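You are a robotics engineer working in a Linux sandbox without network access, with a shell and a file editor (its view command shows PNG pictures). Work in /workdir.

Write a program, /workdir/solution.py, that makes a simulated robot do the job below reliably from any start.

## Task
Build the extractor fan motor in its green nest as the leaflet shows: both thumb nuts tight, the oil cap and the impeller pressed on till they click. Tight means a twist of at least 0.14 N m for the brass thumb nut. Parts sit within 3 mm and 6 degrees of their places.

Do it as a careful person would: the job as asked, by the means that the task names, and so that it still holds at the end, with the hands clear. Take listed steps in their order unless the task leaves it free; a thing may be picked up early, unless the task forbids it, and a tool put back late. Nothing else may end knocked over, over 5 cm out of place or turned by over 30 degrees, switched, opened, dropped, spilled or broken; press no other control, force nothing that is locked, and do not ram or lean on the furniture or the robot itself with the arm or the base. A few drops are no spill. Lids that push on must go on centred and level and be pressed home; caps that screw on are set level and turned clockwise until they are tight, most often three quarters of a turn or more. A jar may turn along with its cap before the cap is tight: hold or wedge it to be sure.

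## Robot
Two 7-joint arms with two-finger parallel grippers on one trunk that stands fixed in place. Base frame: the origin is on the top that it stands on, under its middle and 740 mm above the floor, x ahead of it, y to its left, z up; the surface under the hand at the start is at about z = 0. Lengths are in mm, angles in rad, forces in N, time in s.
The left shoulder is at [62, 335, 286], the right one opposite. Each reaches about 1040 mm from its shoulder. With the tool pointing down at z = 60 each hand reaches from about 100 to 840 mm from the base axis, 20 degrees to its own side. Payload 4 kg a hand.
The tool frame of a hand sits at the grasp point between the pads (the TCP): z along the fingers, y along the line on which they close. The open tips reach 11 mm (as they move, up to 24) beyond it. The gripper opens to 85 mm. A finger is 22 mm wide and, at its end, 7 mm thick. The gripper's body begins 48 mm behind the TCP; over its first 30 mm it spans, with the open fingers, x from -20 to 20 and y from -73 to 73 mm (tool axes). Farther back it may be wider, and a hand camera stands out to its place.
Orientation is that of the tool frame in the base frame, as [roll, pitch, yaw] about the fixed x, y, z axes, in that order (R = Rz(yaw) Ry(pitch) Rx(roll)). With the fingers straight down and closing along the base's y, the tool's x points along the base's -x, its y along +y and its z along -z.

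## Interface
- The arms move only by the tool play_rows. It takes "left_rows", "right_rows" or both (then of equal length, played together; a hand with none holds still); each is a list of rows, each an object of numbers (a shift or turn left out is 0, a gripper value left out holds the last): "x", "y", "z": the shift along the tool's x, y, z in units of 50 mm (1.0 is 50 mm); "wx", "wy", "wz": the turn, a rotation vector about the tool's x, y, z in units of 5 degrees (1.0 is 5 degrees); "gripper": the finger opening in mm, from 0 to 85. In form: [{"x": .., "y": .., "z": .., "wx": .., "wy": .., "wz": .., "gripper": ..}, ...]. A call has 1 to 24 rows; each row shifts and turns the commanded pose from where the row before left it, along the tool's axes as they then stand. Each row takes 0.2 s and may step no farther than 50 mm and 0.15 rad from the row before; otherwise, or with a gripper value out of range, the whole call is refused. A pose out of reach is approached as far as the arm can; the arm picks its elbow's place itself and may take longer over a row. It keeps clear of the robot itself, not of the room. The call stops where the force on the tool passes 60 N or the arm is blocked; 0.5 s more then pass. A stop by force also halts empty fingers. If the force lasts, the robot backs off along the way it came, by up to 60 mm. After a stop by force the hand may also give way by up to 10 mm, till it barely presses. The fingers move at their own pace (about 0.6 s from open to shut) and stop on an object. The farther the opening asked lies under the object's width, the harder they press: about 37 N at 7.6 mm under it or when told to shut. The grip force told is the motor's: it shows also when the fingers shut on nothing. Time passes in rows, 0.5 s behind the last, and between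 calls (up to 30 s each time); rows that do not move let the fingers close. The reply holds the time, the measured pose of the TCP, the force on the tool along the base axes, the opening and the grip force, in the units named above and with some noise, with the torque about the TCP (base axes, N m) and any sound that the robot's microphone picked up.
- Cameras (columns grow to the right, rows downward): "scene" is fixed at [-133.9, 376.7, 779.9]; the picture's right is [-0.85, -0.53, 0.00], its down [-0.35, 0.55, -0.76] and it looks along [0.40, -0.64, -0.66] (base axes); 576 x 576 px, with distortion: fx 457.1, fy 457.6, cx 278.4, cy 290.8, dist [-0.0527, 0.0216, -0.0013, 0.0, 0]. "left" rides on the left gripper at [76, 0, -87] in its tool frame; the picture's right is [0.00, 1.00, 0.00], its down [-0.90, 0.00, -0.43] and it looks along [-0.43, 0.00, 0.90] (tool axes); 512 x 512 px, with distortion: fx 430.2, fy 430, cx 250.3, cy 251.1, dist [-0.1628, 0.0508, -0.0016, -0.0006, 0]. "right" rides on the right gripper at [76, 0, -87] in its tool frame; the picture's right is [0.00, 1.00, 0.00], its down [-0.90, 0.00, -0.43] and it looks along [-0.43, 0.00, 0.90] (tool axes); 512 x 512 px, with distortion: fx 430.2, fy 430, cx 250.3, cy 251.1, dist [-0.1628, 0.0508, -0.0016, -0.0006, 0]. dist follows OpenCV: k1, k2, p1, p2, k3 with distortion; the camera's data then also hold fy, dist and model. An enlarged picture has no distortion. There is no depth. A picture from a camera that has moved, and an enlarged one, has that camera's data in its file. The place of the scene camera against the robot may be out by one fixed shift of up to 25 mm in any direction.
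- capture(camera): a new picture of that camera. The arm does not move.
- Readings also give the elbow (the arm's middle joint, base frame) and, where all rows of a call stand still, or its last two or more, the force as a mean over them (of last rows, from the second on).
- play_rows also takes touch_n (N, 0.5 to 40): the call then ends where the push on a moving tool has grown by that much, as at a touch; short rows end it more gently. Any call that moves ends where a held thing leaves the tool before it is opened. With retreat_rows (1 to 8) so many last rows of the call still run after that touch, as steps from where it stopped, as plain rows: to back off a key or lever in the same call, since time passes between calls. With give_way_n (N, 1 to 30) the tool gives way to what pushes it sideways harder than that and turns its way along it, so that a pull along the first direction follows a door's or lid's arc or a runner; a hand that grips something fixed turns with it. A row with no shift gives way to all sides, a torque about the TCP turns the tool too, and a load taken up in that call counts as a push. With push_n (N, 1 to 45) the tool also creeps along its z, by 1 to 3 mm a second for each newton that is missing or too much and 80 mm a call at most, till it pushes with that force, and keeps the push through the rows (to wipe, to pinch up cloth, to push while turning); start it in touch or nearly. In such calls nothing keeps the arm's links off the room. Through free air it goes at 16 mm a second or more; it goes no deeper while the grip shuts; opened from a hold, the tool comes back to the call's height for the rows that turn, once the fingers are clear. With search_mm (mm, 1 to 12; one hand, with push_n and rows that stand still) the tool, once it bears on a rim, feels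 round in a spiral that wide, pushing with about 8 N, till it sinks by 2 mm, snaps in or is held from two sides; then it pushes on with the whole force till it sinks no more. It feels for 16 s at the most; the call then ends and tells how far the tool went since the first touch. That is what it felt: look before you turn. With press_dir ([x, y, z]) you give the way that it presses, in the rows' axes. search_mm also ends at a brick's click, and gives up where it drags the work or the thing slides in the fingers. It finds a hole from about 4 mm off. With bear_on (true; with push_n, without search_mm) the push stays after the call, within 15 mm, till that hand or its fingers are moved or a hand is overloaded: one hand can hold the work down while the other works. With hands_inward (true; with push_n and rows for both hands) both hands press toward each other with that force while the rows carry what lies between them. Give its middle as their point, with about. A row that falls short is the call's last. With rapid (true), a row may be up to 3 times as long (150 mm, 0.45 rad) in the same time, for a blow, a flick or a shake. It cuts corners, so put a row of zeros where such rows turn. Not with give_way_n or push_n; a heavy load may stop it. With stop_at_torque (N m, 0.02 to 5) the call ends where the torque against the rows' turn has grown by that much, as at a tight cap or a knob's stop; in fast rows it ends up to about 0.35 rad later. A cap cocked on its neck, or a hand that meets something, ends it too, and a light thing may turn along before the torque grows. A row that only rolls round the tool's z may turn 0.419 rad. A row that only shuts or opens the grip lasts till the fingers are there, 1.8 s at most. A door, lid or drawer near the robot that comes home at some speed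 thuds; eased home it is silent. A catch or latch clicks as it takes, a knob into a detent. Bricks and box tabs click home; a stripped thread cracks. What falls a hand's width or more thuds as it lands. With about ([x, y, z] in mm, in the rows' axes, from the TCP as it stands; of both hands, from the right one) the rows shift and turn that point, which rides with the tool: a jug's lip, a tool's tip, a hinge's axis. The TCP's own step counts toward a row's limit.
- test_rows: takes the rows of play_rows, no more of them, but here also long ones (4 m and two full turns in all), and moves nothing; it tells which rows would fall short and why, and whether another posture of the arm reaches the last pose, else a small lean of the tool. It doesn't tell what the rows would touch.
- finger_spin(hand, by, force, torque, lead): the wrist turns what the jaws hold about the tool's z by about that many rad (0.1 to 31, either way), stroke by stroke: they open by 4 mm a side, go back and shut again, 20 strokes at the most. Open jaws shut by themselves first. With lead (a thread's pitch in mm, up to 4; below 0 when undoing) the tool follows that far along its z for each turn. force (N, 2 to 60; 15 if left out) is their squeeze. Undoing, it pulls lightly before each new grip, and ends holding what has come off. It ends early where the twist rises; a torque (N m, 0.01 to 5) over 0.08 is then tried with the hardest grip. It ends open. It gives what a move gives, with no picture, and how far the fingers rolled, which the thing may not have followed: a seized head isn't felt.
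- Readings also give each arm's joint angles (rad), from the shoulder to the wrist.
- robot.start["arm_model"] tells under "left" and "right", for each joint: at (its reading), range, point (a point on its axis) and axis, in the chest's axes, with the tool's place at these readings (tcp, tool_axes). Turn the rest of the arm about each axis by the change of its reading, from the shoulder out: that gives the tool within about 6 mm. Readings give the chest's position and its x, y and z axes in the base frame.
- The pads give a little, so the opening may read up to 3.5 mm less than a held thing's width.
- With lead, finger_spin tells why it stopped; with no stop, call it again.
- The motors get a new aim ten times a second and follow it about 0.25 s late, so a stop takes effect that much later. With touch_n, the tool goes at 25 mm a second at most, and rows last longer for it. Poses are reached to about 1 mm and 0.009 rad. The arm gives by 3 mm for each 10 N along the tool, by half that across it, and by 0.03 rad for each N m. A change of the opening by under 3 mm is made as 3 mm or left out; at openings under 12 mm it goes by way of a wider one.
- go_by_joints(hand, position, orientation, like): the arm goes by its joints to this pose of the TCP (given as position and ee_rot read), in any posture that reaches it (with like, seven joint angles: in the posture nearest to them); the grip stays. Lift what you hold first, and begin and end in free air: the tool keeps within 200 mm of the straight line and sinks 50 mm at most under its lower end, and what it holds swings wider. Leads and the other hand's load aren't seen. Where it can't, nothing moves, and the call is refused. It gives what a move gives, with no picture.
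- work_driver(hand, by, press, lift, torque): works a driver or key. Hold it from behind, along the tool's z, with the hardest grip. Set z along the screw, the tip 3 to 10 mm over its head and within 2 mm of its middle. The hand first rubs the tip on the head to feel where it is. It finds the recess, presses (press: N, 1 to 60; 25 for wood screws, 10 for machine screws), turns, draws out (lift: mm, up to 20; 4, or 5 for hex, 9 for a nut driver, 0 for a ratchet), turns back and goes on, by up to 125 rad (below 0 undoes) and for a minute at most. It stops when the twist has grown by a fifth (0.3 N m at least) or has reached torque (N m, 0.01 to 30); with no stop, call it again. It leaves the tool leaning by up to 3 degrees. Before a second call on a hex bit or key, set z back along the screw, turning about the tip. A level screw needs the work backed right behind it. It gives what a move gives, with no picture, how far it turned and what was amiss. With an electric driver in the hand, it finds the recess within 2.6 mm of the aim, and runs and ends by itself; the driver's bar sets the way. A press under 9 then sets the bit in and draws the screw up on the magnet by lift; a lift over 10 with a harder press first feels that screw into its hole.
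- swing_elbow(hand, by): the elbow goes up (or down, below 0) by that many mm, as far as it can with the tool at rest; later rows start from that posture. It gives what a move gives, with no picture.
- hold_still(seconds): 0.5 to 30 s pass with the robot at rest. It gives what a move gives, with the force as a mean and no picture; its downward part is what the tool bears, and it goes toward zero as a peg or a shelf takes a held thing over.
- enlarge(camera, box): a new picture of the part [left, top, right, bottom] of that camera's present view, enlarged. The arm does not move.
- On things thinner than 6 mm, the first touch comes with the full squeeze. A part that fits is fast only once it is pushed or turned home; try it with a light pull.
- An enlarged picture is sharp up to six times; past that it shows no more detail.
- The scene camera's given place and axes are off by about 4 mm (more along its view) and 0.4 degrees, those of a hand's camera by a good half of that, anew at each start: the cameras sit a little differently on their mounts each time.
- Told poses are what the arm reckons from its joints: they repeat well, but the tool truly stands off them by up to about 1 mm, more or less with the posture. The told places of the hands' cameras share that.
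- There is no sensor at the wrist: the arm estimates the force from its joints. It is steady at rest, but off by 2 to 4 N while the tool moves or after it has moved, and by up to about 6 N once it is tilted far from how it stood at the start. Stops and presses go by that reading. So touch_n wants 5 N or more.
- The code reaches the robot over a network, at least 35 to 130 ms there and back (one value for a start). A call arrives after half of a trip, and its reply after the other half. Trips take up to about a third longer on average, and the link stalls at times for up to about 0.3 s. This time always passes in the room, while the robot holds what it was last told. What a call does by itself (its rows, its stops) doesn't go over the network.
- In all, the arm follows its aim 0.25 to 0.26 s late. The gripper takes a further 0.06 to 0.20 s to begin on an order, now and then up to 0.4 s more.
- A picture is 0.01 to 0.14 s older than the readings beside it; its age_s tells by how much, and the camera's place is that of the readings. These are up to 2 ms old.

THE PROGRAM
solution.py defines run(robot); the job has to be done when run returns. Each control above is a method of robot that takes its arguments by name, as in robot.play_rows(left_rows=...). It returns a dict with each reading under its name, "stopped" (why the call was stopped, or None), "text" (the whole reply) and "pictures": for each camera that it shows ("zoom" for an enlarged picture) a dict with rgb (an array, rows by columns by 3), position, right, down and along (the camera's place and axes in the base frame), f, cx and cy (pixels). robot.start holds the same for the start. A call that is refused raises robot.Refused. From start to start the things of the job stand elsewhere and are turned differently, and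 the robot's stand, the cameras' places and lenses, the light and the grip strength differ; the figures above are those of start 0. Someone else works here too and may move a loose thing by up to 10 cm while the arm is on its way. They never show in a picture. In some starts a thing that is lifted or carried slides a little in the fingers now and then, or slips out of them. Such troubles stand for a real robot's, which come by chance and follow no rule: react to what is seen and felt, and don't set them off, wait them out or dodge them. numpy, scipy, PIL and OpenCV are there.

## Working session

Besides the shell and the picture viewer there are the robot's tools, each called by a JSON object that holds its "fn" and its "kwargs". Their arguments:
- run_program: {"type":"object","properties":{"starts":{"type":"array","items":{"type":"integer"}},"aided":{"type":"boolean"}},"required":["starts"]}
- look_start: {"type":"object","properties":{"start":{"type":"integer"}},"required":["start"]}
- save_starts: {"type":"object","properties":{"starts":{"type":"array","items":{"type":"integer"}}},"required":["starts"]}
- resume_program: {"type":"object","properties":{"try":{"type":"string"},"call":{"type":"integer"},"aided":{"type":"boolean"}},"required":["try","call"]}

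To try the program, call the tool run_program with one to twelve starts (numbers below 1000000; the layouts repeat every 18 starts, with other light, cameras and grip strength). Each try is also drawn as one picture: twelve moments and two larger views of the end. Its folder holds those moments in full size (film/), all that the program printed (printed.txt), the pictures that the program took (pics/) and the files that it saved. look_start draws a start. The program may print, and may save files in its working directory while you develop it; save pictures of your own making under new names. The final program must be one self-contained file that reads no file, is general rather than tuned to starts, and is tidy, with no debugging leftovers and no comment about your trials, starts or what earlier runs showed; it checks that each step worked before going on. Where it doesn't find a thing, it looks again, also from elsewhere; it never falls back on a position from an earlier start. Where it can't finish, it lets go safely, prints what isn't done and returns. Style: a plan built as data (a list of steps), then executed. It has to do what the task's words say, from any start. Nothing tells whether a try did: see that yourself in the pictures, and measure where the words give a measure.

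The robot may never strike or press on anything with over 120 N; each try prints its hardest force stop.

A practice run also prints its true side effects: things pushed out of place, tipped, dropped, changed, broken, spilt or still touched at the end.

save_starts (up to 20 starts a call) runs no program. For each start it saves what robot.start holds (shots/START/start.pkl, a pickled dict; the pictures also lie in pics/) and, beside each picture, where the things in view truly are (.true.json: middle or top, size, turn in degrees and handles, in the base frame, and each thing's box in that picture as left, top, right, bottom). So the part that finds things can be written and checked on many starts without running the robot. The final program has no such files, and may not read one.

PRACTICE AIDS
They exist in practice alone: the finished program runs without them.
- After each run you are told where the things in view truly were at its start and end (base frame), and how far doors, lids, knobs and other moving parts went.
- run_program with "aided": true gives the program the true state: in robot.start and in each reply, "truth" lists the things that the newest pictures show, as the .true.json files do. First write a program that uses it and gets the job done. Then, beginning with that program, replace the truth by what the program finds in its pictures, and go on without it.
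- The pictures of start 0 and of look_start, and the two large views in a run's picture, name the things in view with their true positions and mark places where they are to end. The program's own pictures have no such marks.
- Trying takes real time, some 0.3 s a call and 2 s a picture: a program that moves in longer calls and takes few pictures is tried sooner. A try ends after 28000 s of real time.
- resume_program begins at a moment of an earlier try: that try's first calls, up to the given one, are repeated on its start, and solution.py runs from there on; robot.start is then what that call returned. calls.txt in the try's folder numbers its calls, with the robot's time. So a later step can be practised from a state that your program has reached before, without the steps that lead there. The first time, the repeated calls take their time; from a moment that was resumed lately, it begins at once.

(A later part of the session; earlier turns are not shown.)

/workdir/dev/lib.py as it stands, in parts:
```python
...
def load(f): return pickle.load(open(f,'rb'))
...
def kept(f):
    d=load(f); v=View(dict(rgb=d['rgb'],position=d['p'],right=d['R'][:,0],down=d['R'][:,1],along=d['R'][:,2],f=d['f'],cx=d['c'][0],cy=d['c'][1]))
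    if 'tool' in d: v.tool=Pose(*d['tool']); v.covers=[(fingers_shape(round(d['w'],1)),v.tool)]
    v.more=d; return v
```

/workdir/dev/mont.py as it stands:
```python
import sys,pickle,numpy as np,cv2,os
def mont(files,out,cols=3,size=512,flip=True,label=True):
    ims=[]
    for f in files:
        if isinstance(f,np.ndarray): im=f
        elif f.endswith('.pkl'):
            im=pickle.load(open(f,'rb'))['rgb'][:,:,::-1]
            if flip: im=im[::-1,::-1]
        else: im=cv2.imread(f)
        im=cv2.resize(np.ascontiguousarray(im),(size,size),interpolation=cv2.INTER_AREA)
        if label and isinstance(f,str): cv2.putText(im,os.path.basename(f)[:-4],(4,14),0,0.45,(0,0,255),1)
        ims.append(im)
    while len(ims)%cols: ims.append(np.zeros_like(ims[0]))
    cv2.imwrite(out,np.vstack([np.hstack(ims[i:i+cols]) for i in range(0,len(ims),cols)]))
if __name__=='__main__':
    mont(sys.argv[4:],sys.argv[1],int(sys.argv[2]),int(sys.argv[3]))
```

{"fn": "run_program", "kwargs": {"starts": [5,16,3,8,9,14,13,10,6,11,1,12], "aided": true}}

```text
start 5: the program crashed; ended at 7 s after 2 calls; force stops 0; side effects: none; picture: runs/010_start5/film.png
truly, at the start (base frame, mm): studded bracket middle [277.0, -209.0, 36.0], turned 66.0 degrees; bronze bush middle [485.0, -297.0, 9.0], turned 93.0 degrees; stator core middle [201.0, -428.0, 8.0], turned -131.0 degrees; field coil middle [355.0, -246.0, 17.0], turned 9.0 degrees; small cage rotor middle [340.0, -510.0, 48.0], turned -70.0 degrees; shaft spacer middle [417.0, -277.0, 5.0], turned -59.0 degrees; bridge bracket middle [332.0, -569.0, 14.0], turned 10.0 degrees; bronze bush middle [286.0, -350.0, 9.0], turned -16.0 degrees; felt oil ring middle [189.0, -577.0, 4.0], turned -129.0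 degrees; brass thumb nut middle [465.0, -482.0, 10.0], turned -21.0 degrees; brass thumb nut middle [100.0, -572.0, 10.0], turned 144.0 degrees; oil cap middle [107.0, -470.0, 10.0], turned 80.0 degrees; impeller middle [513.0, -495.0, 12.0], turned -91.0 degrees; domed wire guard middle [405.0, -23.0, 30.0], turned -90.0 degrees; push-on retainer middle [250.0, -6.0, 8.0], turned -90.0 degrees; centre cap middle [250.0, -80.0, 10.0], turned -90.0 degrees
truly, at the end (base frame, mm): studded bracket middle [277.0, -209.0, 36.0], turned 66.0 degrees; bronze bush middle [485.0, -297.0, 9.0], turned 93.0 degrees; stator core middle [201.0, -428.0, 8.0], turned -131.0 degrees; field coil middle [355.0, -246.0, 17.0], turned 9.0 degrees; small cage rotor middle [340.0, -510.0, 48.0], turned -70.0 degrees; shaft spacer middle [417.0, -277.0, 5.0], turned -59.0 degrees; bridge bracket middle [332.0, -569.0, 14.0], turned 10.0 degrees; bronze bush middle [286.0, -350.0, 9.0], turned -16.0 degrees; felt oil ring middle [189.0, -577.0, 4.0], turned -129.0 degrees; brass thumb nut middle [465.0, -482.0, 10.0], turned -21.0 degrees; brass thumb nut middle [100.0, -572.0, 10.0], turned 144.0 degrees; oil cap middle [107.0, -470.0, 10.0], turned 80.0 degrees; impeller middle [513.0, -495.0, 12.0], turned -91.0 degrees
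Traceback (most recent call last):
  File "solution.py", line 674, in run
    L.go(*L.route(L.tool_at(0.8,330,350),350))
    ~~~~^^^^^^^^^^^^^^^^^^^^^^^^^^^^^^^^^^^^^^
  File "solution.py", line 592, in go
    raise Trouble(f'the {self.side} arm fell short of its aim')
<run_path>.Trouble: the left arm fell short of its aim

start 16: the program ran to its end; ended at 36 s after 32 calls; force stops 0; side effects: none; picture: runs/010_start16/film.png
truly, at the start (base frame, mm): studded bracket middle [302.0, -135.0, 36.0], turned -134.0 degrees; bronze bush middle [484.0, -199.0, 9.0], turned -94.0 degrees; stator core middle [171.0, -276.0, 8.0], turned -102.0 degrees; field coil middle [297.0, -270.0, 17.0], turned -4.0 degrees; small cage rotor middle [409.0, -491.0, 48.0], turned 56.0 degrees; shaft spacer middle [226.0, -78.0, 5.0], turned 119.0 degrees; bridge bracket middle [292.0, -421.0, 14.0], turned 101.0 degrees; bronze bush middle [551.0, -329.0, 9.0], turned -56.0 degrees; felt oil ring middle [413.0, -177.0, 4.0], turned 45.0 degrees; brass thumb nut middle [307.0, -518.0, 10.0], turned 161.0 degrees; brass thumb nut middle [439.0, -380.0, 11.0], turned 167.0 degrees; oil cap middle [232.0, -355.0, 10.0], turned -155.0 degrees; impeller middle [527.0, -423.0, 12.0], turned -132.0 degrees; domed wire guard middle [405.0, 77.0, 30.0], turned -90.0 degrees; rotor block middle [520.0, -255.0, 10.0], turned -90.0 degrees; chrome trim ring middle [565.0, 60.0, 5.0], turned -90.0 degrees
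truly, at the end (base frame, mm): studded bracket middle [302.0, -135.0, 36.0], turned -134.0 degrees; bronze bush middle [484.0, -199.0, 9.0], turned -94.0 degrees; stator core middle [171.0, -276.0, 8.0], turned -102.0 degrees; field coil middle [297.0, -270.0, 17.0], turned -4.0 degrees; small cage rotor middle [409.0, -491.0, 48.0], turned 56.0 degrees; shaft spacer middle [226.0, -78.0, 5.0], turned 119.0 degrees; bridge bracket middle [292.0, -421.0, 14.0], turned 101.0 degrees; bronze bush middle [551.0, -329.0, 9.0], turned -56.0 degrees; felt oil ring middle [413.0, -177.0, 4.0], turned 45.0 degrees; brass thumb nut middle [307.0, -518.0, 10.0], turned 161.0 degrees; brass thumb nut middle [439.0, -380.0, 11.0], turned 167.0 degrees; oil cap middle [232.0, -355.0, 10.0], turned -155.0 degrees; impeller middle [527.0, -423.0, 12.0], turned -132.0 degrees; dished wire guard middle [405.0, 533.0, 27.0], turned -90.0 degrees; propeller hub middle [250.0, 445.0, 7.0], turned -90.0 degrees; rotor block middle [520.0, -255.0, 10.0], turned -90.0 degrees
-160 -200 [ 259.02 -554.57  345.  ] True
left 0.9272873825892506 [ 1.28  0.11 -1.57] [-0.33  0.25  0.05]
right 0.9638434407986267 [ 1.12 -0.4   1.62] [ 0.05 -0.18 -0.67]
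[0.101, -0.08, 0.895, 1.787, 0.058, 1.403, -0.065]
110 -200 [ 518.35 -519.37  345.  ] True
[0.035, 0.504, 0.78, 1.18, -0.351, 1.588, 0.284]
110 30 [ 520.72 -271.6   345.  ] True
[0.442, 0.382, 0.49, 1.292, -0.171, 1.511, 0.148]
110 260 [515.12 -26.58 345.  ] True
[0.735, 0.585, 0.326, 0.944, -0.183, 1.63, 0.119]
-160 260 [232.84 -15.32 345.  ] True
[1.141, 0.113, 0.086, 1.611, -0.009, 1.415, 0.014]
-160 30 [ 343.58 -231.81  345.  ] True
[0.731, -0.04, 0.389, 1.775, 0.014, 1.401, -0.01]
40.51055932044983

start 3: the program ran to its end; ended at 30 s after 26 calls; force stops 0; side effects: none; picture: runs/010_start3/film.png
truly, at the start (base frame, mm): studded bracket middle [148.0, -13.0, 36.0], turned 46.0 degrees; bronze bush middle [271.0, -252.0, 9.0], turned 53.0 degrees; stator core middle [302.0, -47.0, 8.0], turned 164.0 degrees; field coil middle [155.0, -247.0, 17.0], turned 86.0 degrees; small cage rotor middle [541.0, 30.0, 48.0], turned -87.0 degrees; shaft spacer middle [494.0, -208.0, 5.0], turned 98.0 degrees; bridge bracket middle [162.0, -390.0, 14.0], turned -10.0 degrees; bronze bush middle [514.0, -242.0, 9.0], turned 93.0 degrees; felt oil ring middle [411.0, -372.0, 4.0], turned -12.0 degrees; brass thumb nut middle [187.0, -330.0, 10.0], turned -97.0 degrees; brass thumb nut middle [330.0, -267.0, 10.0], turned -113.0 degrees; oil cap middle [363.0, -335.0, 10.0], turned 156.0 degrees; impeller middle [505.0, -324.0, 12.0], turned -149.0 degrees; yellow duster middle [521.0, -778.0, 21.0], its own corners [[612.0, -692.0, 1.0], [528.0, -757.0, 2.0], [585.0, -898.0, 1.0], [413.0, -735.0, 1.0]], 25% lying open; rotor block middle [520.0, -155.0, 10.0], turned -90.0 degrees; extractor motor leaflet middle [714.0, -172.0, 133.0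], turned -90.0 degrees
truly, at the end (base frame, mm): studded bracket middle [148.0, -13.0, 36.0], turned 46.0 degrees; bronze bush middle [271.0, -252.0, 9.0], turned 53.0 degrees; stator core middle [302.0, -47.0, 8.0], turned 164.0 degrees; field coil middle [155.0, -247.0, 17.0], turned 86.0 degrees; small cage rotor middle [541.0, 30.0, 48.0], turned -87.0 degrees; shaft spacer middle [494.0, -208.0, 5.0], turned 98.0 degrees; bridge bracket middle [162.0, -390.0, 14.0], turned -10.0 degrees; bronze bush middle [514.0, -242.0, 9.0], turned 93.0 degrees; felt oil ring middle [411.0, -372.0, 4.0], turned -12.0 degrees; brass thumb nut middle [187.0, -330.0, 10.0], turned -97.0 degrees; brass thumb nut middle [330.0, -267.0, 10.0], turned -113.0 degrees; oil cap middle [363.0, -335.0, 10.0], turned 156.0 degrees; impeller middle [505.0, -324.0, 12.0], turned -149.0 degrees; propeller hub middle [250.0, 545.0, 7.0], turned -90.0 degrees; dished wire guard middle [405.0, 633.0, 27.0], turned -90.0 degrees; steel clamp disc middle [250.0, 465.0, 6.0], turned -90.0 degrees
-160 -200 [ 329.63 -461.32  345.  ] True
left 0.9696615535825879 [-0.46  0.44 -6.69] [ 0.24  0.4  -0.16]
right 0.9577958514260649 [ 3.11 -1.22  7.53] [ 0.11  0.47 -0.21]
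[-0.335, -0.031, 0.113, 1.766, 0.009, 1.401, -0.007]
110 -200 [ 520.46 -412.15  345.  ] True
[-0.175, 0.375, 0.01, 1.267, -0.005, 1.503, 0.009]
110 30 [ 518.92 -164.1   345.  ] True
[0.211, 0.44, -0.22, 1.185, 0.089, 1.525, -0.068]
110 260 [512.    77.43 345.  ] True
[0.67, 0.826, -0.264, 0.501, 0.206, 1.831, -0.065]
-160 260 [263.8   70.61 345.  ] True
[0.819, 0.358, -0.419, 1.328, 0.145, 1.48, -0.126]
-160 30 [ 273.46 -119.31  345.  ] True
[0.49, -0.019, -0.274, 1.752, -0.007, 1.408, 0.012]
34.413846492767334

start 8: the program ran to its end; ended at 30 s after 28 calls; force stops 0; side effects: none; picture: runs/010_start8/film.png
truly, at the start (base frame, mm): studded bracket middle [230.0, 25.0, 36.0], turned 94.0 degrees; bronze bush middle [161.0, -101.0, 9.0], turned 169.0 degrees; stator core middle [98.0, -189.0, 8.0], turned -111.0 degrees; field coil middle [460.0, 52.0, 17.0], turned 6.0 degrees; small cage rotor middle [426.0, -12.0, 48.0], turned 71.0 degrees; shaft spacer middle [343.0, 18.0, 5.0], turned -3.0 degrees; bridge bracket middle [203.0, -225.0, 14.0], turned -92.0 degrees; bronze bush middle [311.0, -305.0, 9.0], turned -105.0 degrees; felt oil ring middle [490.0, -347.0, 4.0], turned 140.0 degrees; brass thumb nut middle [226.0, -140.0, 10.0], turned -94.0 degrees; brass thumb nut middle [307.0, -44.0, 10.0], turned 76.0 degrees; oil cap middle [265.0, -185.0, 10.0], turned -88.0 degrees; impeller middle [482.0, -231.0, 12.0], turned -93.0 degrees; extractor motor leaflet middle [652.0, -127.0, 133.0], turned -91.0 degrees; rotor block middle [470.0, -105.0, 10.0], turned -90.0 degrees; yellow duster middle [471.0, -728.0, 21.0], its own corners [[562.0, -642.0, 1.0], [478.0, -707.0, 2.0], [535.0, -848.0, 1.0], [363.0, -685.0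, 1.0]], 25% lying open
truly, at the end (base frame, mm): studded bracket middle [230.0, 25.0, 36.0], turned 94.0 degrees; bronze bush middle [161.0, -101.0, 9.0], turned 169.0 degrees; stator core middle [98.0, -189.0, 8.0], turned -111.0 degrees; field coil middle [460.0, 52.0, 17.0], turned 6.0 degrees; small cage rotor middle [426.0, -12.0, 48.0], turned 71.0 degrees; shaft spacer middle [343.0, 18.0, 5.0], turned -3.0 degrees; bridge bracket middle [203.0, -225.0, 14.0], turned -92.0 degrees; bronze bush middle [311.0, -305.0, 9.0], turned -105.0 degrees; felt oil ring middle [490.0, -347.0, 4.0], turned 140.0 degrees; brass thumb nut middle [226.0, -140.0, 10.0], turned -94.0 degrees; brass thumb nut middle [307.0, -44.0, 10.0], turned 76.0 degrees; oil cap middle [265.0, -185.0, 10.0], turned -88.0 degrees; impeller middle [482.0, -231.0, 12.0], turned -93.0 degrees; centre cap middle [200.0, 170.0, 10.0], turned -90.0 degrees; rotor block middle [470.0, -105.0, 10.0], turned -90.0 degrees
-160 -200 [ 351.36 -401.47  345.  ] True
left 0.9378235527989051 [ 1.24 -0.45 -6.01] [ 0.32  0.28 -0.65]
right 0.9612113737138092 [ 0.57 -0.04  5.16] [-0.01  0.43 -0.68]
[0.463, -0.058, 0.677, 1.784, 0.035, 1.4, -0.024]
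110 -200 [ 470.92 -358.41  345.  ] True
[0.452, 0.272, 0.709, 1.473, -0.175, 1.466, 0.187]
110 30 [ 466.76 -109.31  345.  ] True
[0.803, 0.375, 0.469, 1.302, -0.162, 1.501, 0.147]
110 260 [458.92 130.45 345.  ] True
[0.937, 0.815, 0.342, 0.506, -0.26, 1.845, 0.089]
-160 260 [278.52  99.35 345.  ] True
[1.288, 0.412, 0.304, 1.225, -0.112, 1.52, 0.098]
-160 30 [198.32 -63.79 345.  ] True
[1.337, -0.031, 0.237, 1.766, 0.01, 1.408, -0.01]
29.225308656692505

start 9: the program ran to its end; ended at 27 s after 27 calls; force stops 0; side effects: none; picture: runs/010_start9/film.png
truly, at the start (base frame, mm): studded bracket middle [73.0, -241.0, 36.0], turned -173.0 degrees; bronze bush middle [430.0, -21.0, 9.0], turned 151.0 degrees; stator core middle [297.0, 2.0, 8.0], turned 95.0 degrees; field coil middle [381.0, 86.0, 17.0], turned 115.0 degrees; small cage rotor middle [255.0, -253.0, 48.0], turned 0.0 degrees; shaft spacer middle [310.0, -315.0, 5.0], turned -59.0 degrees; bridge bracket middle [184.0, -72.0, 14.0], turned -46.0 degrees; bronze bush middle [396.0, -286.0, 9.0], turned -142.0 degrees; felt oil ring middle [374.0, -27.0, 4.0], turned 75.0 degrees; brass thumb nut middle [147.0, -261.0, 10.0], turned 1.0 degrees; brass thumb nut middle [352.0, -338.0, 10.0], turned -139.0 degrees; oil cap middle [221.0, -330.0, 10.0], turned 4.0 degrees; impeller middle [480.0, -250.0, 12.0], turned -102.0 degrees; rotor block middle [470.0, -105.0, 10.0], turned -90.0 degrees; extractor motor leaflet middle [660.0, -140.0, 133.0], turned -93.0 degrees; yellow duster middle [471.0, -728.0, 21.0], its own corners [[562.0, -642.0, 1.0], [478.0, -707.0, 2.0], [535.0, -848.0, 1.0], [363.0, -685.0, 1.0]], 25% lying open
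truly, at the end (base frame, mm): studded bracket middle [73.0, -241.0, 36.0], turned -173.0 degrees; bronze bush middle [430.0, -21.0, 9.0], turned 151.0 degrees; stator core middle [297.0, 2.0, 8.0], turned 95.0 degrees; field coil middle [381.0, 86.0, 17.0], turned 115.0 degrees; small cage rotor middle [255.0, -253.0, 48.0], turned 0.0 degrees; shaft spacer middle [310.0, -315.0, 5.0], turned -59.0 degrees; bridge bracket middle [184.0, -72.0, 14.0], turned -46.0 degrees; bronze bush middle [396.0, -286.0, 9.0], turned -142.0 degrees; felt oil ring middle [374.0, -27.0, 4.0], turned 75.0 degrees; brass thumb nut middle [147.0, -261.0, 10.0], turned 1.0 degrees; brass thumb nut middle [352.0, -338.0, 10.0], turned -139.0 degrees; oil cap middle [221.0, -330.0, 10.0], turned 4.0 degrees; impeller middle [480.0, -250.0, 12.0], turned -102.0 degrees; propeller hub middle [200.0, 595.0, 7.0], turned -90.0 degrees; dished wire guard middle [355.0, 683.0, 27.0], turned -90.0 degrees; steel clamp disc middle [200.0, 515.0, 6.0], turned -90.0 degrees
-160 -200 [ 351.43 -401.31  345.  ] True
left 0.9345775782342015 [ 1.43  2.7  -0.29] [ 0.32  0.56 -0.04]
right 0.9654143041403143 [0.31 1.12 0.  ] [-0.38  0.36 -0.29]
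[0.044, -0.035, 0.281, 1.77, 0.005, 1.403, 0.003]
110 -200 [ 470.92 -358.41  345.  ] True
[0.098, 0.243, 0.223, 1.459, -0.052, 1.45, 0.058]
110 30 [ 466.76 -109.3   345.  ] True
[0.482, 0.365, -0.026, 1.285, 0.012, 1.494, -0.012]
110 260 [458.91 130.46 345.  ] True
[0.826, 0.815, -0.112, 0.503, 0.08, 1.824, -0.019]
-160 260 [278.57  99.33 345.  ] True
[0.993, 0.41, -0.173, 1.223, 0.072, 1.506, -0.061]
-160 30 [198.27 -63.86 345.  ] True
[0.888, -0.019, -0.187, 1.754, -0.009, 1.407, 0.019]
32.55498766899109

start 14: the program ran to its end; ended at 29 s after 27 calls; force stops 0; side effects: none; picture: runs/010_start14/film.png
truly, at the start (base frame, mm): studded bracket middle [193.0, -346.0, 36.0], turned -41.0 degrees; bronze bush middle [291.0, -135.0, 9.0], turned -47.0 degrees; stator core middle [307.0, 5.0, 8.0], turned 72.0 degrees; field coil middle [186.0, -55.0, 17.0], turned -169.0 degrees; small cage rotor middle [266.0, -225.0, 48.0], turned 153.0 degrees; shaft spacer middle [251.0, -268.0, 5.0], turned 82.0 degrees; bridge bracket middle [171.0, -236.0, 14.0], turned 160.0 degrees; bronze bush middle [404.0, -16.0, 9.0], turned -55.0 degrees; felt oil ring middle [507.0, -260.0, 4.0], turned -17.0 degrees; brass thumb nut middle [420.0, -360.0, 10.0], turned 143.0 degrees; brass thumb nut middle [509.0, -218.0, 10.0], turned 95.0 degrees; oil cap middle [347.0, -368.0, 10.0], turned -3.0 degrees; impeller middle [486.0, -19.0, 12.0], turned -180.0 degrees; domed wire guard middle [405.0, 177.0, 30.0], turned -90.0 degrees; rotor block middle [520.0, -155.0, 10.0], turned -90.0 degrees; centre cap middle [250.0, 120.0, 10.0], turned -90.0 degrees
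truly, at the end (base frame, mm): studded bracket middle [193.0, -346.0, 36.0], turned -41.0 degrees; bronze bush middle [291.0, -135.0, 9.0], turned -47.0 degrees; stator core middle [307.0, 5.0, 8.0], turned 72.0 degrees; field coil middle [186.0, -55.0, 17.0], turned -169.0 degrees; small cage rotor middle [266.0, -225.0, 48.0], turned 153.0 degrees; shaft spacer middle [251.0, -268.0, 5.0], turned 82.0 degrees; bridge bracket middle [171.0, -236.0, 14.0], turned 160.0 degrees; bronze bush middle [404.0, -16.0, 9.0], turned -55.0 degrees; felt oil ring middle [507.0, -260.0, 4.0], turned -17.0 degrees; brass thumb nut middle [420.0, -360.0, 10.0], turned 143.0 degrees; brass thumb nut middle [509.0, -218.0, 10.0], turned 95.0 degrees; oil cap middle [347.0, -368.0, 10.0], turned -3.0 degrees; impeller middle [486.0, -19.0, 12.0], turned -180.0 degrees; propeller hub middle [250.0, 545.0, 7.0], turned -90.0 degrees; dished wire guard middle [405.0, 633.0, 27.0], turned -90.0 degrees; steel clamp disc middle [250.0, 465.0, 6.0], turned -90.0 degrees
-160 -200 [ 329.43 -461.44  345.  ] True
left 0.9602136261178658 [ 1.92  1.91 -3.45] [ 0.23 -0.04 -0.28]
right 0.9484253663201926 [-1.56  1.18  2.34] [-0.1  -0.52  0.03]
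[0.082, -0.047, 0.522, 1.777, 0.021, 1.403, -0.019]
110 -200 [ 520.45 -412.17  345.  ] True
[0.122, 0.394, 0.476, 1.274, -0.171, 1.518, 0.154]
110 30 [ 518.92 -164.12  345.  ] True
[0.496, 0.429, 0.25, 1.196, -0.101, 1.529, 0.086]
110 260 [512.01  77.42 345.  ] True
[0.771, 0.805, 0.155, 0.515, -0.112, 1.827, 0.038]
-160 260 [263.67  70.66 345.  ] True
[1.133, 0.325, 0.054, 1.34, -0.019, 1.47, 0.019]
-160 30 [ 273.67 -119.22  345.  ] True
[0.925, -0.03, 0.154, 1.77, -0.003, 1.396, 0.009]
29.261690855026245

start 13: the program crashed; ended at 8 s after 2 calls; force stops 0; side effects: none; picture: runs/010_start13/film.png
truly, at the start (base frame, mm): studded bracket middle [200.0, -192.0, 36.0], turned 45.0 degrees; bronze bush middle [463.0, -335.0, 9.0], turned -24.0 degrees; stator core middle [287.0, -84.0, 8.0], turned -9.0 degrees; field coil middle [460.0, -142.0, 17.0], turned -146.0 degrees; small cage rotor middle [529.0, -169.0, 48.0], turned 24.0 degrees; shaft spacer middle [307.0, -279.0, 5.0], turned 95.0 degrees; bridge bracket middle [425.0, -204.0, 14.0], turned 178.0 degrees; bronze bush middle [480.0, -65.0, 9.0], turned 145.0 degrees; felt oil ring middle [303.0, -318.0, 4.0], turned 24.0 degrees; brass thumb nut middle [181.0, -394.0, 10.0], turned -130.0 degrees; brass thumb nut middle [292.0, -382.0, 10.0], turned 60.0 degrees; oil cap middle [241.0, -338.0, 10.0], turned -61.0 degrees; impeller middle [524.0, -440.0, 12.0], turned 177.0 degrees; domed wire guard middle [405.0, 77.0, 30.0], turned -90.0 degrees; centre cap middle [250.0, 20.0, 10.0], turned -90.0 degrees; push-on retainer middle [250.0, 94.0, 8.0], turned -90.0 degrees
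truly, at the end (base frame, mm): studded bracket middle [200.0, -192.0, 36.0], turned 45.0 degrees; bronze bush middle [463.0, -335.0, 9.0], turned -24.0 degrees; stator core middle [287.0, -84.0, 8.0], turned -9.0 degrees; field coil middle [460.0, -142.0, 17.0], turned -146.0 degrees; small cage rotor middle [529.0, -169.0, 48.0], turned 24.0 degrees; shaft spacer middle [307.0, -279.0, 5.0], turned 95.0 degrees; bridge bracket middle [425.0, -204.0, 14.0], turned 178.0 degrees; bronze bush middle [480.0, -65.0, 9.0], turned 145.0 degrees; felt oil ring middle [303.0, -318.0, 4.0], turned 24.0 degrees; brass thumb nut middle [181.0, -394.0, 10.0], turned -130.0 degrees; brass thumb nut middle [292.0, -382.0, 10.0], turned 60.0 degrees; oil cap middle [241.0, -338.0, 10.0], turned -61.0 degrees; impeller middle [524.0, -440.0, 12.0], turned 177.0 degrees; dished wire guard middle [405.0, 533.0, 27.0], turned -90.0 degrees; propeller hub middle [250.0, 445.0, 7.0], turned -90.0 degrees; steel clamp disc middle [250.0, 365.0, 6.0], turned -90.0 degrees
Traceback (most recent call last):
  File "solution.py", line 675, in run
    block=[t for t in truth.values() if t['name']=='rotor block'][0]['centre']
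          ~~~~~~~~~~~~~~~~~~~~~~~~~~~~~~~~~~~~~~~~~~~~~~~~~~~~~~~^^^
IndexError: list index out of range

start 10: the program crashed; ended at 5 s after 1 calls; force stops 0; side effects: none; picture: runs/010_start10/film.png
truly, at the start (base frame, mm): studded bracket middle [206.0, -378.0, 36.0], turned -143.0 degrees; bronze bush middle [259.0, -567.0, 9.0], turned -14.0 degrees; stator core middle [438.0, -591.0, 8.0], turned 159.0 degrees; field coil middle [416.0, -360.0, 17.0], turned 121.0 degrees; small cage rotor middle [323.0, -365.0, 48.0], turned 5.0 degrees; shaft spacer middle [246.0, -618.0, 5.0], turned 117.0 degrees; bridge bracket middle [45.0, -639.0, 14.0], turned 118.0 degrees; bronze bush middle [210.0, -293.0, 9.0], turned -36.0 degrees; felt oil ring middle [97.0, -547.0, 4.0], turned -23.0 degrees; brass thumb nut middle [511.0, -716.0, 10.0], turned -89.0 degrees; brass thumb nut middle [210.0, -536.0, 10.0], turned 109.0 degrees; oil cap middle [222.0, -714.0, 10.0], turned 141.0 degrees; impeller middle [419.0, -710.0, 12.0], turned -105.0 degrees; rotor block middle [470.0, -505.0, 10.0], turned -90.0 degrees; extractor motor leaflet middle [637.0, -456.0, 133.0], turned -86.0 degrees; small fan motor middle [511.0, -80.0, 60.0], turned -90.0 degrees
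truly, at the end (base frame, mm): studded bracket middle [206.0, -378.0, 36.0], turned -143.0 degrees; bronze bush middle [259.0, -567.0, 9.0], turned -14.0 degrees; stator core middle [438.0, -591.0, 8.0], turned 159.0 degrees; field coil middle [416.0, -360.0, 17.0], turned 121.0 degrees; small cage rotor middle [323.0, -365.0, 48.0], turned 5.0 degrees; shaft spacer middle [246.0, -618.0, 5.0], turned 117.0 degrees; bridge bracket middle [45.0, -639.0, 14.0], turned 118.0 degrees; bronze bush middle [210.0, -293.0, 9.0], turned -36.0 degrees; felt oil ring middle [97.0, -547.0, 4.0], turned -23.0 degrees; brass thumb nut middle [511.0, -716.0, 10.0], turned -89.0 degrees; brass thumb nut middle [210.0, -536.0, 10.0], turned 109.0 degrees; oil cap middle [222.0, -714.0, 10.0], turned 141.0 degrees; impeller middle [419.0, -710.0, 12.0], turned -105.0 degrees; rotor block middle [470.0, -505.0, 10.0], turned -90.0 degrees; extractor motor leaflet middle [637.0, -456.0, 133.0], turned -86.0 degrees; propeller vane middle [524.0, 255.0, 18.0], turned 0.0 degrees
Traceback (most recent call last):
  File "solution.py", line 674, in run
    L.go(*L.route(L.tool_at(0.8,330,350),350))
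    ~~~~^^^^^^^^^^^^^^^^^^^^^^^^^^^^^^^^^^^^^^
  File "solution.py", line 585, in go
    raise Trouble(f'the {self.side} arm was stopped: {reply["stopped"]}')
<run_path>.Trouble: the left arm was stopped: stopped in row 23 (left hand): the arm was blocked (forearm on something outside); the commanded pose is now the measured one

start 6: the program crashed; ended at 7 s after 2 calls; force stops 0; side effects: none; picture: runs/010_start6/film.png
truly, at the start (base frame, mm): studded bracket middle [283.0, -88.0, 36.0], turned 68.0 degrees; bronze bush middle [249.0, -376.0, 9.0], turned 117.0 degrees; stator core middle [371.0, -90.0, 8.0], turned -114.0 degrees; field coil middle [205.0, -224.0, 17.0], turned -121.0 degrees; small cage rotor middle [539.0, -158.0, 48.0], turned -35.0 degrees; shaft spacer middle [286.0, -292.0, 5.0], turned -177.0 degrees; bridge bracket middle [386.0, -208.0, 14.0], turned 40.0 degrees; bronze bush middle [120.0, -412.0, 9.0], turned 148.0 degrees; felt oil ring middle [479.0, -353.0, 4.0], turned -178.0 degrees; brass thumb nut middle [355.0, -448.0, 10.0], turned -178.0 degrees; brass thumb nut middle [555.0, -355.0, 10.0], turned -25.0 degrees; oil cap middle [151.0, -352.0, 10.0], turned 103.0 degrees; impeller middle [532.0, -440.0, 12.0], turned -167.0 degrees; domed wire guard middle [405.0, 77.0, 30.0], turned -90.0 degrees; chrome trim ring middle [565.0, 60.0, 5.0], turned -90.0 degrees; small fan motor middle [561.0, 170.0, 60.0], turned -90.0 degrees
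truly, at the end (base frame, mm): studded bracket middle [283.0, -88.0, 36.0], turned 68.0 degrees; bronze bush middle [249.0, -376.0, 9.0], turned 117.0 degrees; stator core middle [371.0, -90.0, 8.0], turned -114.0 degrees; field coil middle [205.0, -224.0, 17.0], turned -121.0 degrees; small cage rotor middle [539.0, -158.0, 48.0], turned -35.0 degrees; shaft spacer middle [286.0, -292.0, 5.0], turned -177.0 degrees; bridge bracket middle [386.0, -208.0, 14.0], turned 40.0 degrees; bronze bush middle [120.0, -412.0, 9.0], turned 148.0 degrees; felt oil ring middle [479.0, -353.0, 4.0], turned -178.0 degrees; brass thumb nut middle [355.0, -448.0, 10.0], turned -178.0 degrees; brass thumb nut middle [555.0, -355.0, 10.0], turned -25.0 degrees; oil cap middle [151.0, -352.0, 10.0], turned 103.0 degrees; impeller middle [532.0, -440.0, 12.0], turned -167.0 degrees; dished wire guard middle [405.0, 533.0, 27.0], turned -90.0 degrees; propeller hub middle [250.0, 445.0, 7.0], turned -90.0 degrees; yellow duster middle [521.0, -878.0, 21.0], its own corners [[612.0, -793.0, 1.0], [528.0, -857.0, 2.0], [584.0, -999.0, 1.0], [413.0, -835.0, 1.0]], 25% lying open
Traceback (most recent call last):
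  File "solution.py", line 675, in run
    block=[t for t in truth.values() if t['name']=='rotor block'][0]['centre']
          ~~~~~~~~~~~~~~~~~~~~~~~~~~~~~~~~~~~~~~~~~~~~~~~~~~~~~~~^^^
IndexError: list index out of range

start 11: the program ran to its end; ended at 31 s after 28 calls; force stops 0; side effects: none; picture: runs/010_start11/film.png
truly, at the start (base frame, mm): bronze bush middle [435.0, -236.0, 9.0], turned 114.0 degrees; stator core middle [214.0, -188.0, 8.0], turned -20.0 degrees; field coil middle [327.0, -126.0, 17.0], turned 96.0 degrees; small cage rotor middle [501.0, -551.0, 48.0], turned 34.0 degrees; shaft spacer middle [380.0, -213.0, 5.0], turned -120.0 degrees; bridge bracket middle [178.0, -314.0, 14.0], turned -177.0 degrees; felt oil ring middle [255.0, -316.0, 4.0], turned -36.0 degrees; brass thumb nut middle [257.0, -450.0, 10.0], turned 50.0 degrees; brass thumb nut middle [376.0, -559.0, 10.0], turned 26.0 degrees; oil cap middle [311.0, -192.0, 10.0], turned -68.0 degrees; impeller middle [479.0, -436.0, 12.0], turned -71.0 degrees; rotor block middle [470.0, -305.0, 10.0], turned -90.0 degrees; extractor motor leaflet middle [659.0, -359.0, 133.0], turned -93.0 degrees; domed wire guard middle [355.0, 27.0, 30.0], turned -90.0 degrees; chrome trim ring middle [515.0, 10.0, 5.0], turned -90.0 degrees; centre cap middle [200.0, -30.0, 10.0], turned -90.0 degrees
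truly, at the end (base frame, mm): studded bracket middle [94.0, -226.0, 36.0], turned -51.0 degrees; bronze bush middle [435.0, -236.0, 9.0], turned 114.0 degrees; stator core middle [214.0, -188.0, 8.0], turned -20.0 degrees; field coil middle [327.0, -126.0, 17.0], turned 96.0 degrees; small cage rotor middle [501.0, -551.0, 48.0], turned 34.0 degrees; shaft spacer middle [380.0, -213.0, 5.0], turned -120.0 degrees; bridge bracket middle [178.0, -314.0, 14.0], turned -177.0 degrees; bronze bush middle [218.0, -552.0, 9.0], turned -3.0 degrees; felt oil ring middle [255.0, -316.0, 4.0], turned -36.0 degrees; brass thumb nut middle [257.0, -450.0, 10.0], turned 50.0 degrees; brass thumb nut middle [376.0, -559.0, 10.0], turned 26.0 degrees; oil cap middle [311.0, -192.0, 10.0], turned -68.0 degrees; impeller middle [479.0, -436.0, 12.0], turned -71.0 degrees; rotor block middle [470.0, -305.0, 10.0], turned -90.0 degrees; extractor motor leaflet middle [659.0, -359.0, 133.0], turned -93.0 degrees
-160 -200 [ 187.39 -601.61  345.  ] True
left 0.9472149046431623 [-1.63  4.07 -3.96] [-0.39  0.71  0.09]
right 0.9257121922835627 [-2.75 -0.9  -4.37] [-0.1   0.04 -0.62]
[-0.028, -0.098, 1.031, 1.787, 0.082, 1.407, -0.086]
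110 -200 [ 466.   -574.03  345.  ] True
[-0.035, 0.464, 0.869, 1.265, -0.353, 1.564, 0.305]
110 30 [ 471.   -325.63  345.  ] True
[0.044, 0.237, 0.044, 1.464, -0.005, 1.443, 0.009]
110 260 [465.72 -77.51 345.  ] True
[0.449, 0.408, -0.18, 1.227, 0.077, 1.511, -0.052]
-160 260 [196.08 -62.64 345.  ] True
[0.663, -0.017, -0.419, 1.752, -0.01, 1.398, 0.019]
-160 30 [ 359.79 -318.69  345.  ] True
[0.141, -0.024, 0.096, 1.761, 0.009, 1.41, -0.014]
35.56703782081604

start 1: the program ran to its end; ended at 31 s after 28 calls; force stops 0; side effects: none; picture: runs/010_start1/film.png
truly, at the start (base frame, mm): studded bracket middle [116.0, -162.0, 36.0], turned -87.0 degrees; bronze bush middle [373.0, 75.0, 9.0], turned 66.0 degrees; stator core middle [140.0, 11.0, 8.0], turned 77.0 degrees; field coil middle [257.0, 56.0, 17.0], turned -13.0 degrees; small cage rotor middle [325.0, 40.0, 48.0], turned 34.0 degrees; shaft spacer middle [73.0, -180.0, 5.0], turned 178.0 degrees; bridge bracket middle [259.0, -140.0, 14.0], turned -110.0 degrees; bronze bush middle [165.0, -200.0, 9.0], turned 96.0 degrees; felt oil ring middle [134.0, -310.0, 4.0], turned 72.0 degrees; brass thumb nut middle [227.0, -229.0, 10.0], turned 35.0 degrees; brass thumb nut middle [185.0, -251.0, 10.0], turned 153.0 degrees; oil cap middle [268.0, -20.0, 10.0], turned 164.0 degrees; impeller middle [420.0, -303.0, 12.0], turned -54.0 degrees; extractor motor leaflet middle [618.0, -159.0, 133.0], turned -92.0 degrees; rotor block middle [470.0, -105.0, 10.0], turned -90.0 degrees; chrome trim ring middle [515.0, 210.0, 5.0], turned -90.0 degrees
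truly, at the end (base frame, mm): studded bracket middle [116.0, -162.0, 36.0], turned -87.0 degrees; bronze bush middle [373.0, 75.0, 9.0], turned 66.0 degrees; stator core middle [140.0, 11.0, 8.0], turned 77.0 degrees; field coil middle [257.0, 56.0, 17.0], turned -13.0 degrees; small cage rotor middle [325.0, 40.0, 48.0], turned 34.0 degrees; shaft spacer middle [73.0, -180.0, 5.0], turned 178.0 degrees; bridge bracket middle [259.0, -140.0, 14.0], turned -110.0 degrees; bronze bush middle [165.0, -200.0, 9.0], turned 96.0 degrees; felt oil ring middle [134.0, -310.0, 4.0], turned 72.0 degrees; brass thumb nut middle [227.0, -229.0, 10.0], turned 35.0 degrees; brass thumb nut middle [185.0, -251.0, 10.0], turned 153.0 degrees; oil cap middle [268.0, -20.0, 10.0], turned 164.0 degrees; impeller middle [420.0, -303.0, 12.0], turned -54.0 degrees; centre cap middle [200.0, 170.0, 10.0], turned -90.0 degrees; rotor block middle [470.0, -105.0, 10.0], turned -90.0 degrees; push-on retainer middle [200.0, 291.0, 8.0], turned -90.0 degrees
-160 -200 [ 351.22 -401.56  345.  ] True
left 0.9374055113594801 [ 0.3  -0.8  -0.71] [ 0.29  0.2  -0.11]
right 0.9660413925603154 [ 0.42 -0.24 -1.7 ] [ 0.17 -0.19 -0.22]
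[0.258, -0.045, 0.482, 1.778, 0.023, 1.398, -0.017]
110 -200 [ 470.92 -358.42  345.  ] True
[0.305, 0.251, 0.497, 1.471, -0.113, 1.449, 0.122]
110 30 [ 466.77 -109.32  345.  ] True
[0.637, 0.356, 0.227, 1.299, -0.087, 1.492, 0.082]
110 260 [458.92 130.45 345.  ] True
[0.888, 0.806, 0.133, 0.513, -0.103, 1.824, 0.033]
-160 260 [278.39  99.38 345.  ] True
[1.152, 0.401, 0.086, 1.232, -0.028, 1.501, 0.031]
-160 30 [198.38 -63.77 345.  ] True
[1.129, -0.023, 0.045, 1.758, -0.003, 1.412, 0.012]
35.44999408721924

start 12: the program ran to its end; ended at 26 s after 25 calls; force stops 0; side effects: none; picture: runs/010_start12/film.png
truly, at the start (base frame, mm): studded bracket middle [137.0, -11.0, 36.0], turned 11.0 degrees; bronze bush middle [410.0, -312.0, 9.0], turned 6.0 degrees; stator core middle [350.0, -80.0, 8.0], turned 86.0 degrees; field coil middle [442.0, -103.0, 17.0], turned 174.0 degrees; small cage rotor middle [326.0, -306.0, 48.0], turned 91.0 degrees; shaft spacer middle [283.0, -371.0, 5.0], turned 144.0 degrees; bridge bracket middle [141.0, -246.0, 14.0], turned 96.0 degrees; bronze bush middle [310.0, 52.0, 9.0], turned -100.0 degrees; felt oil ring middle [291.0, -265.0, 4.0], turned 76.0 degrees; brass thumb nut middle [284.0, -227.0, 10.0], turned 2.0 degrees; brass thumb nut middle [359.0, -370.0, 10.0], turned -135.0 degrees; oil cap middle [242.0, -136.0, 10.0], turned -65.0 degrees; impeller middle [502.0, -318.0, 12.0], turned -158.0 degrees; extractor motor leaflet middle [715.0, -195.0, 133.0], turned -90.0 degrees; rotor block middle [520.0, -155.0, 10.0], turned -90.0 degrees; yellow duster middle [521.0, -778.0, 21.0], its own corners [[612.0, -692.0, 1.0], [528.0, -757.0, 2.0], [585.0, -898.0, 1.0], [413.0, -735.0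, 1.0]], 25% lying open
truly, at the end (base frame, mm): studded bracket middle [137.0, -11.0, 36.0], turned 11.0 degrees; bronze bush middle [410.0, -312.0, 9.0], turned 6.0 degrees; stator core middle [350.0, -80.0, 8.0], turned 86.0 degrees; field coil middle [442.0, -103.0, 17.0], turned 174.0 degrees; small cage rotor middle [326.0, -306.0, 48.0], turned 91.0 degrees; shaft spacer middle [283.0, -371.0, 5.0], turned 144.0 degrees; bridge bracket middle [141.0, -246.0, 14.0], turned 96.0 degrees; bronze bush middle [310.0, 52.0, 9.0], turned -100.0 degrees; felt oil ring middle [291.0, -265.0, 4.0], turned 76.0 degrees; brass thumb nut middle [284.0, -227.0, 10.0], turned 2.0 degrees; brass thumb nut middle [359.0, -370.0, 10.0], turned -135.0 degrees; oil cap middle [242.0, -136.0, 10.0], turned -65.0 degrees; impeller middle [502.0, -318.0, 12.0], turned -158.0 degrees; centre cap middle [250.0, 120.0, 10.0], turned -90.0 degrees; push-on retainer middle [250.0, 335.0, 8.0], turned -90.0 degrees; rotor block middle [520.0, -155.0, 10.0], turned -90.0 degrees
-160 -200 [ 329.7  -461.39  345.  ] True
left 0.9515804074278629 [-2.07 -1.44  0.46] [ 0.14  0.52 -0.36]
right 0.9414238226669248 [-2.5   1.45 -1.7 ] [ 0.14  0.31 -0.32]
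[-0.051, -0.037, 0.391, 1.773, 0.016, 1.405, -0.012]
110 -200 [ 520.46 -412.15  345.  ] True
[0.009, 0.374, 0.298, 1.281, -0.113, 1.503, 0.106]
110 30 [ 518.92 -164.1   345.  ] True
[0.394, 0.424, 0.084, 1.194, -0.038, 1.522, 0.031]
110 260 [512.    77.43 345.  ] True
[0.737, 0.812, 0.019, 0.504, -0.016, 1.831, 0.014]
-160 260 [263.88  70.58 345.  ] True
[1.016, 0.337, -0.124, 1.332, 0.044, 1.477, -0.038]
-160 30 [ 273.5  -119.24  345.  ] True
[0.766, -0.028, -0.003, 1.768, -0.003, 1.398, 0.009]
27.763312101364136
```

```bash
cd /workdir; ls runs/010_start10/film | head -20; python3 - <<'E'
import pickle,numpy as np
np.set_printoptions(precision=0,suppress=True)
for s in range(18):
    d=pickle.load(open(f'shots/{s}/start.pkl','rb')); print(s,np.array(d['left_position']),np.array(d['right_position']),d['pictures']['scene']['position'],np.round(d['left_joint angles'],1).tolist())
E
cd dev; python3 mont.py ../tmp/m.png 2 600 $(ls ../runs/010_start10/film/* | tail -2) $(ls ../runs/010_start5/film/* | tail -2)
```

```text
00_0s.png
01_0s.png
02_0s.png
03_5s.png
04_5s.png
05_5s.png
06_5s.png
07_5s.png
08_5s.png
09_5s.png
10_5s.png
11_5s.png
0 [543.  30. 352.] [ 459. -516.  349.] [-134.  377.  780.] [0.4, 0.7, -0.3, 0.8, 0.2, 1.7, 2.5]
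1 [541. -51. 286.] [ 401. -482.  322.] [-90. 246. 812.] [0.7, 0.8, 0.0, 0.7, -0.0, 1.6, 2.5]
2 [542. -42. 348.] [ 460. -564.  273.] [-413.  440.  928.] [0.6, 0.8, -0.3, 0.5, 0.2, 1.8, 2.4]
3 [452. -78. 352.] [ 467. -590.  252.] [   97. -1010.   646.] [0.9, 0.6, 0.1, 0.8, -0.1, 1.7, 2.4]
4 [375. -31. 261.] [ 416. -442.  309.] [-314.  379. 1038.] [0.6, 0.5, -0.3, 1.4, 0.2, 1.3, 2.2]
5 [376. -22. 260.] [ 172. -662.  341.] [-165.  159. 1112.] [0.8, 0.4, -0.1, 1.5, 0.1, 1.3, 2.3]
6 [460.  -6. 358.] [ 415. -628.  305.] [  38. -988.  591.] [0.4, 0.6, -0.6, 1.0, 0.3, 1.6, 2.3]
7 [454. -74. 358.] [ 360. -492.  344.] [-170.  298. 1085.] [0.8, 0.6, 0.1, 0.8, -0.0, 1.7, 2.4]
8 [543.   6. 338.] [ 567. -426.  249.] [-186.  369.  616.] [0.6, 0.7, -0.1, 0.7, 0.0, 1.7, 2.5]
9 [452. -86. 276.] [ 452. -516.  334.] [ -16. -204. 1036.] [0.9, 0.7, 0.2, 1.0, -0.1, 1.5, 2.4]
10 [454. -73. 359.] [ 388. -493.  300.] [ -360. -1232.   999.] [0.9, 0.6, 0.3, 0.8, -0.2, 1.7, 2.4]
11 [375. -32. 335.] [ 428. -458.  275.] [-215.  199.  727.] [0.9, 0.4, 0.1, 1.3, -0.0, 1.5, 2.3]
12 [539. -68. 332.] [ 433. -526.  276.] [-104.  237.  811.] [0.6, 0.9, -0.3, 0.4, 0.2, 1.8, 2.4]
13 [376. -13. 254.] [ 416. -478.  337.] [ -184. -1100.   882.] [0.8, 0.4, 0.0, 1.5, -0.0, 1.2, 2.3]
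14 [375. -36. 357.] [ 477. -494.  323.] [    2. -1228.   752.] [0.9, 0.4, 0.0, 1.2, -0.0, 1.6, 2.3]
15 [375. -36. 350.] [ 396. -486.  287.] [-173.  269.  793.] [0.9, 0.4, 0.0, 1.2, 0.0, 1.5, 2.3]
16 [452. -85. 263.] [ 434. -453.  259.] [  30. -859.  643.] [0.9, 0.7, 0.2, 1.1, -0.1, 1.4, 2.4]
17 [372. -58. 346.] [ 457. -517.  312.] [-182.  254.  667.] [0.9, 0.4, 0.0, 1.1, 0.0, 1.5, 2.2]
```

View /workdir/tmp/m.png

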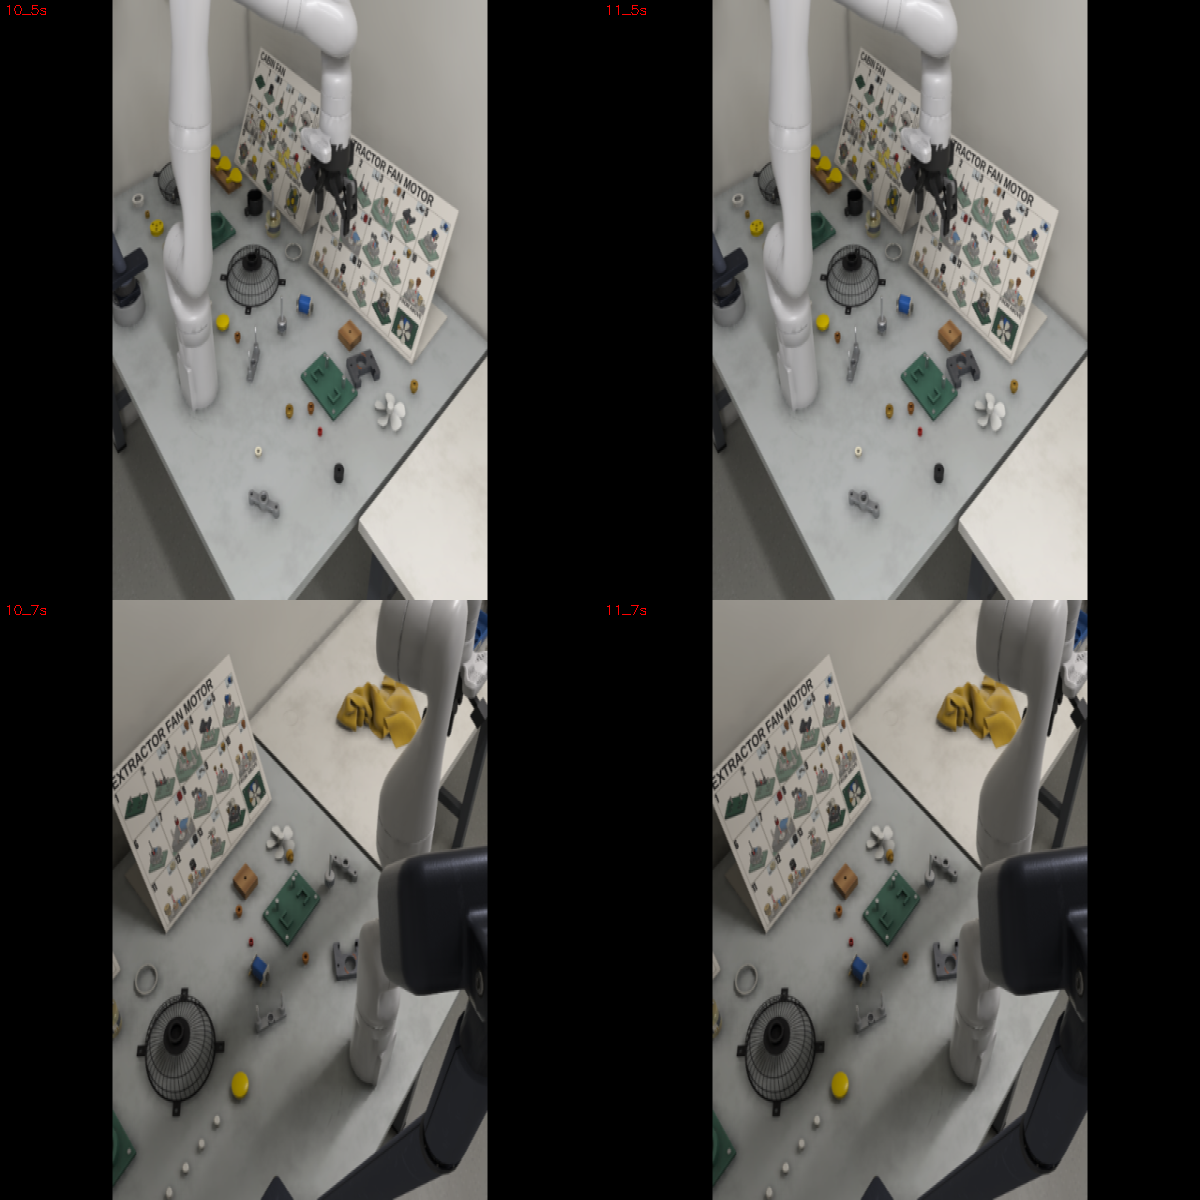

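```bash
cd /workdir
cd dev; cat > t7.py <<'E'
from lib import *
mont([np.ascontiguousarray(kept(f'/workdir/runs/010_start{sys.argv[1]}/sv{k}.pkl').rgb[:,:,::-1]) for k in range(12)],'/workdir/tmp/m.png',4,420)
E
python3 t7.py 8
```

```text
(no output)
```

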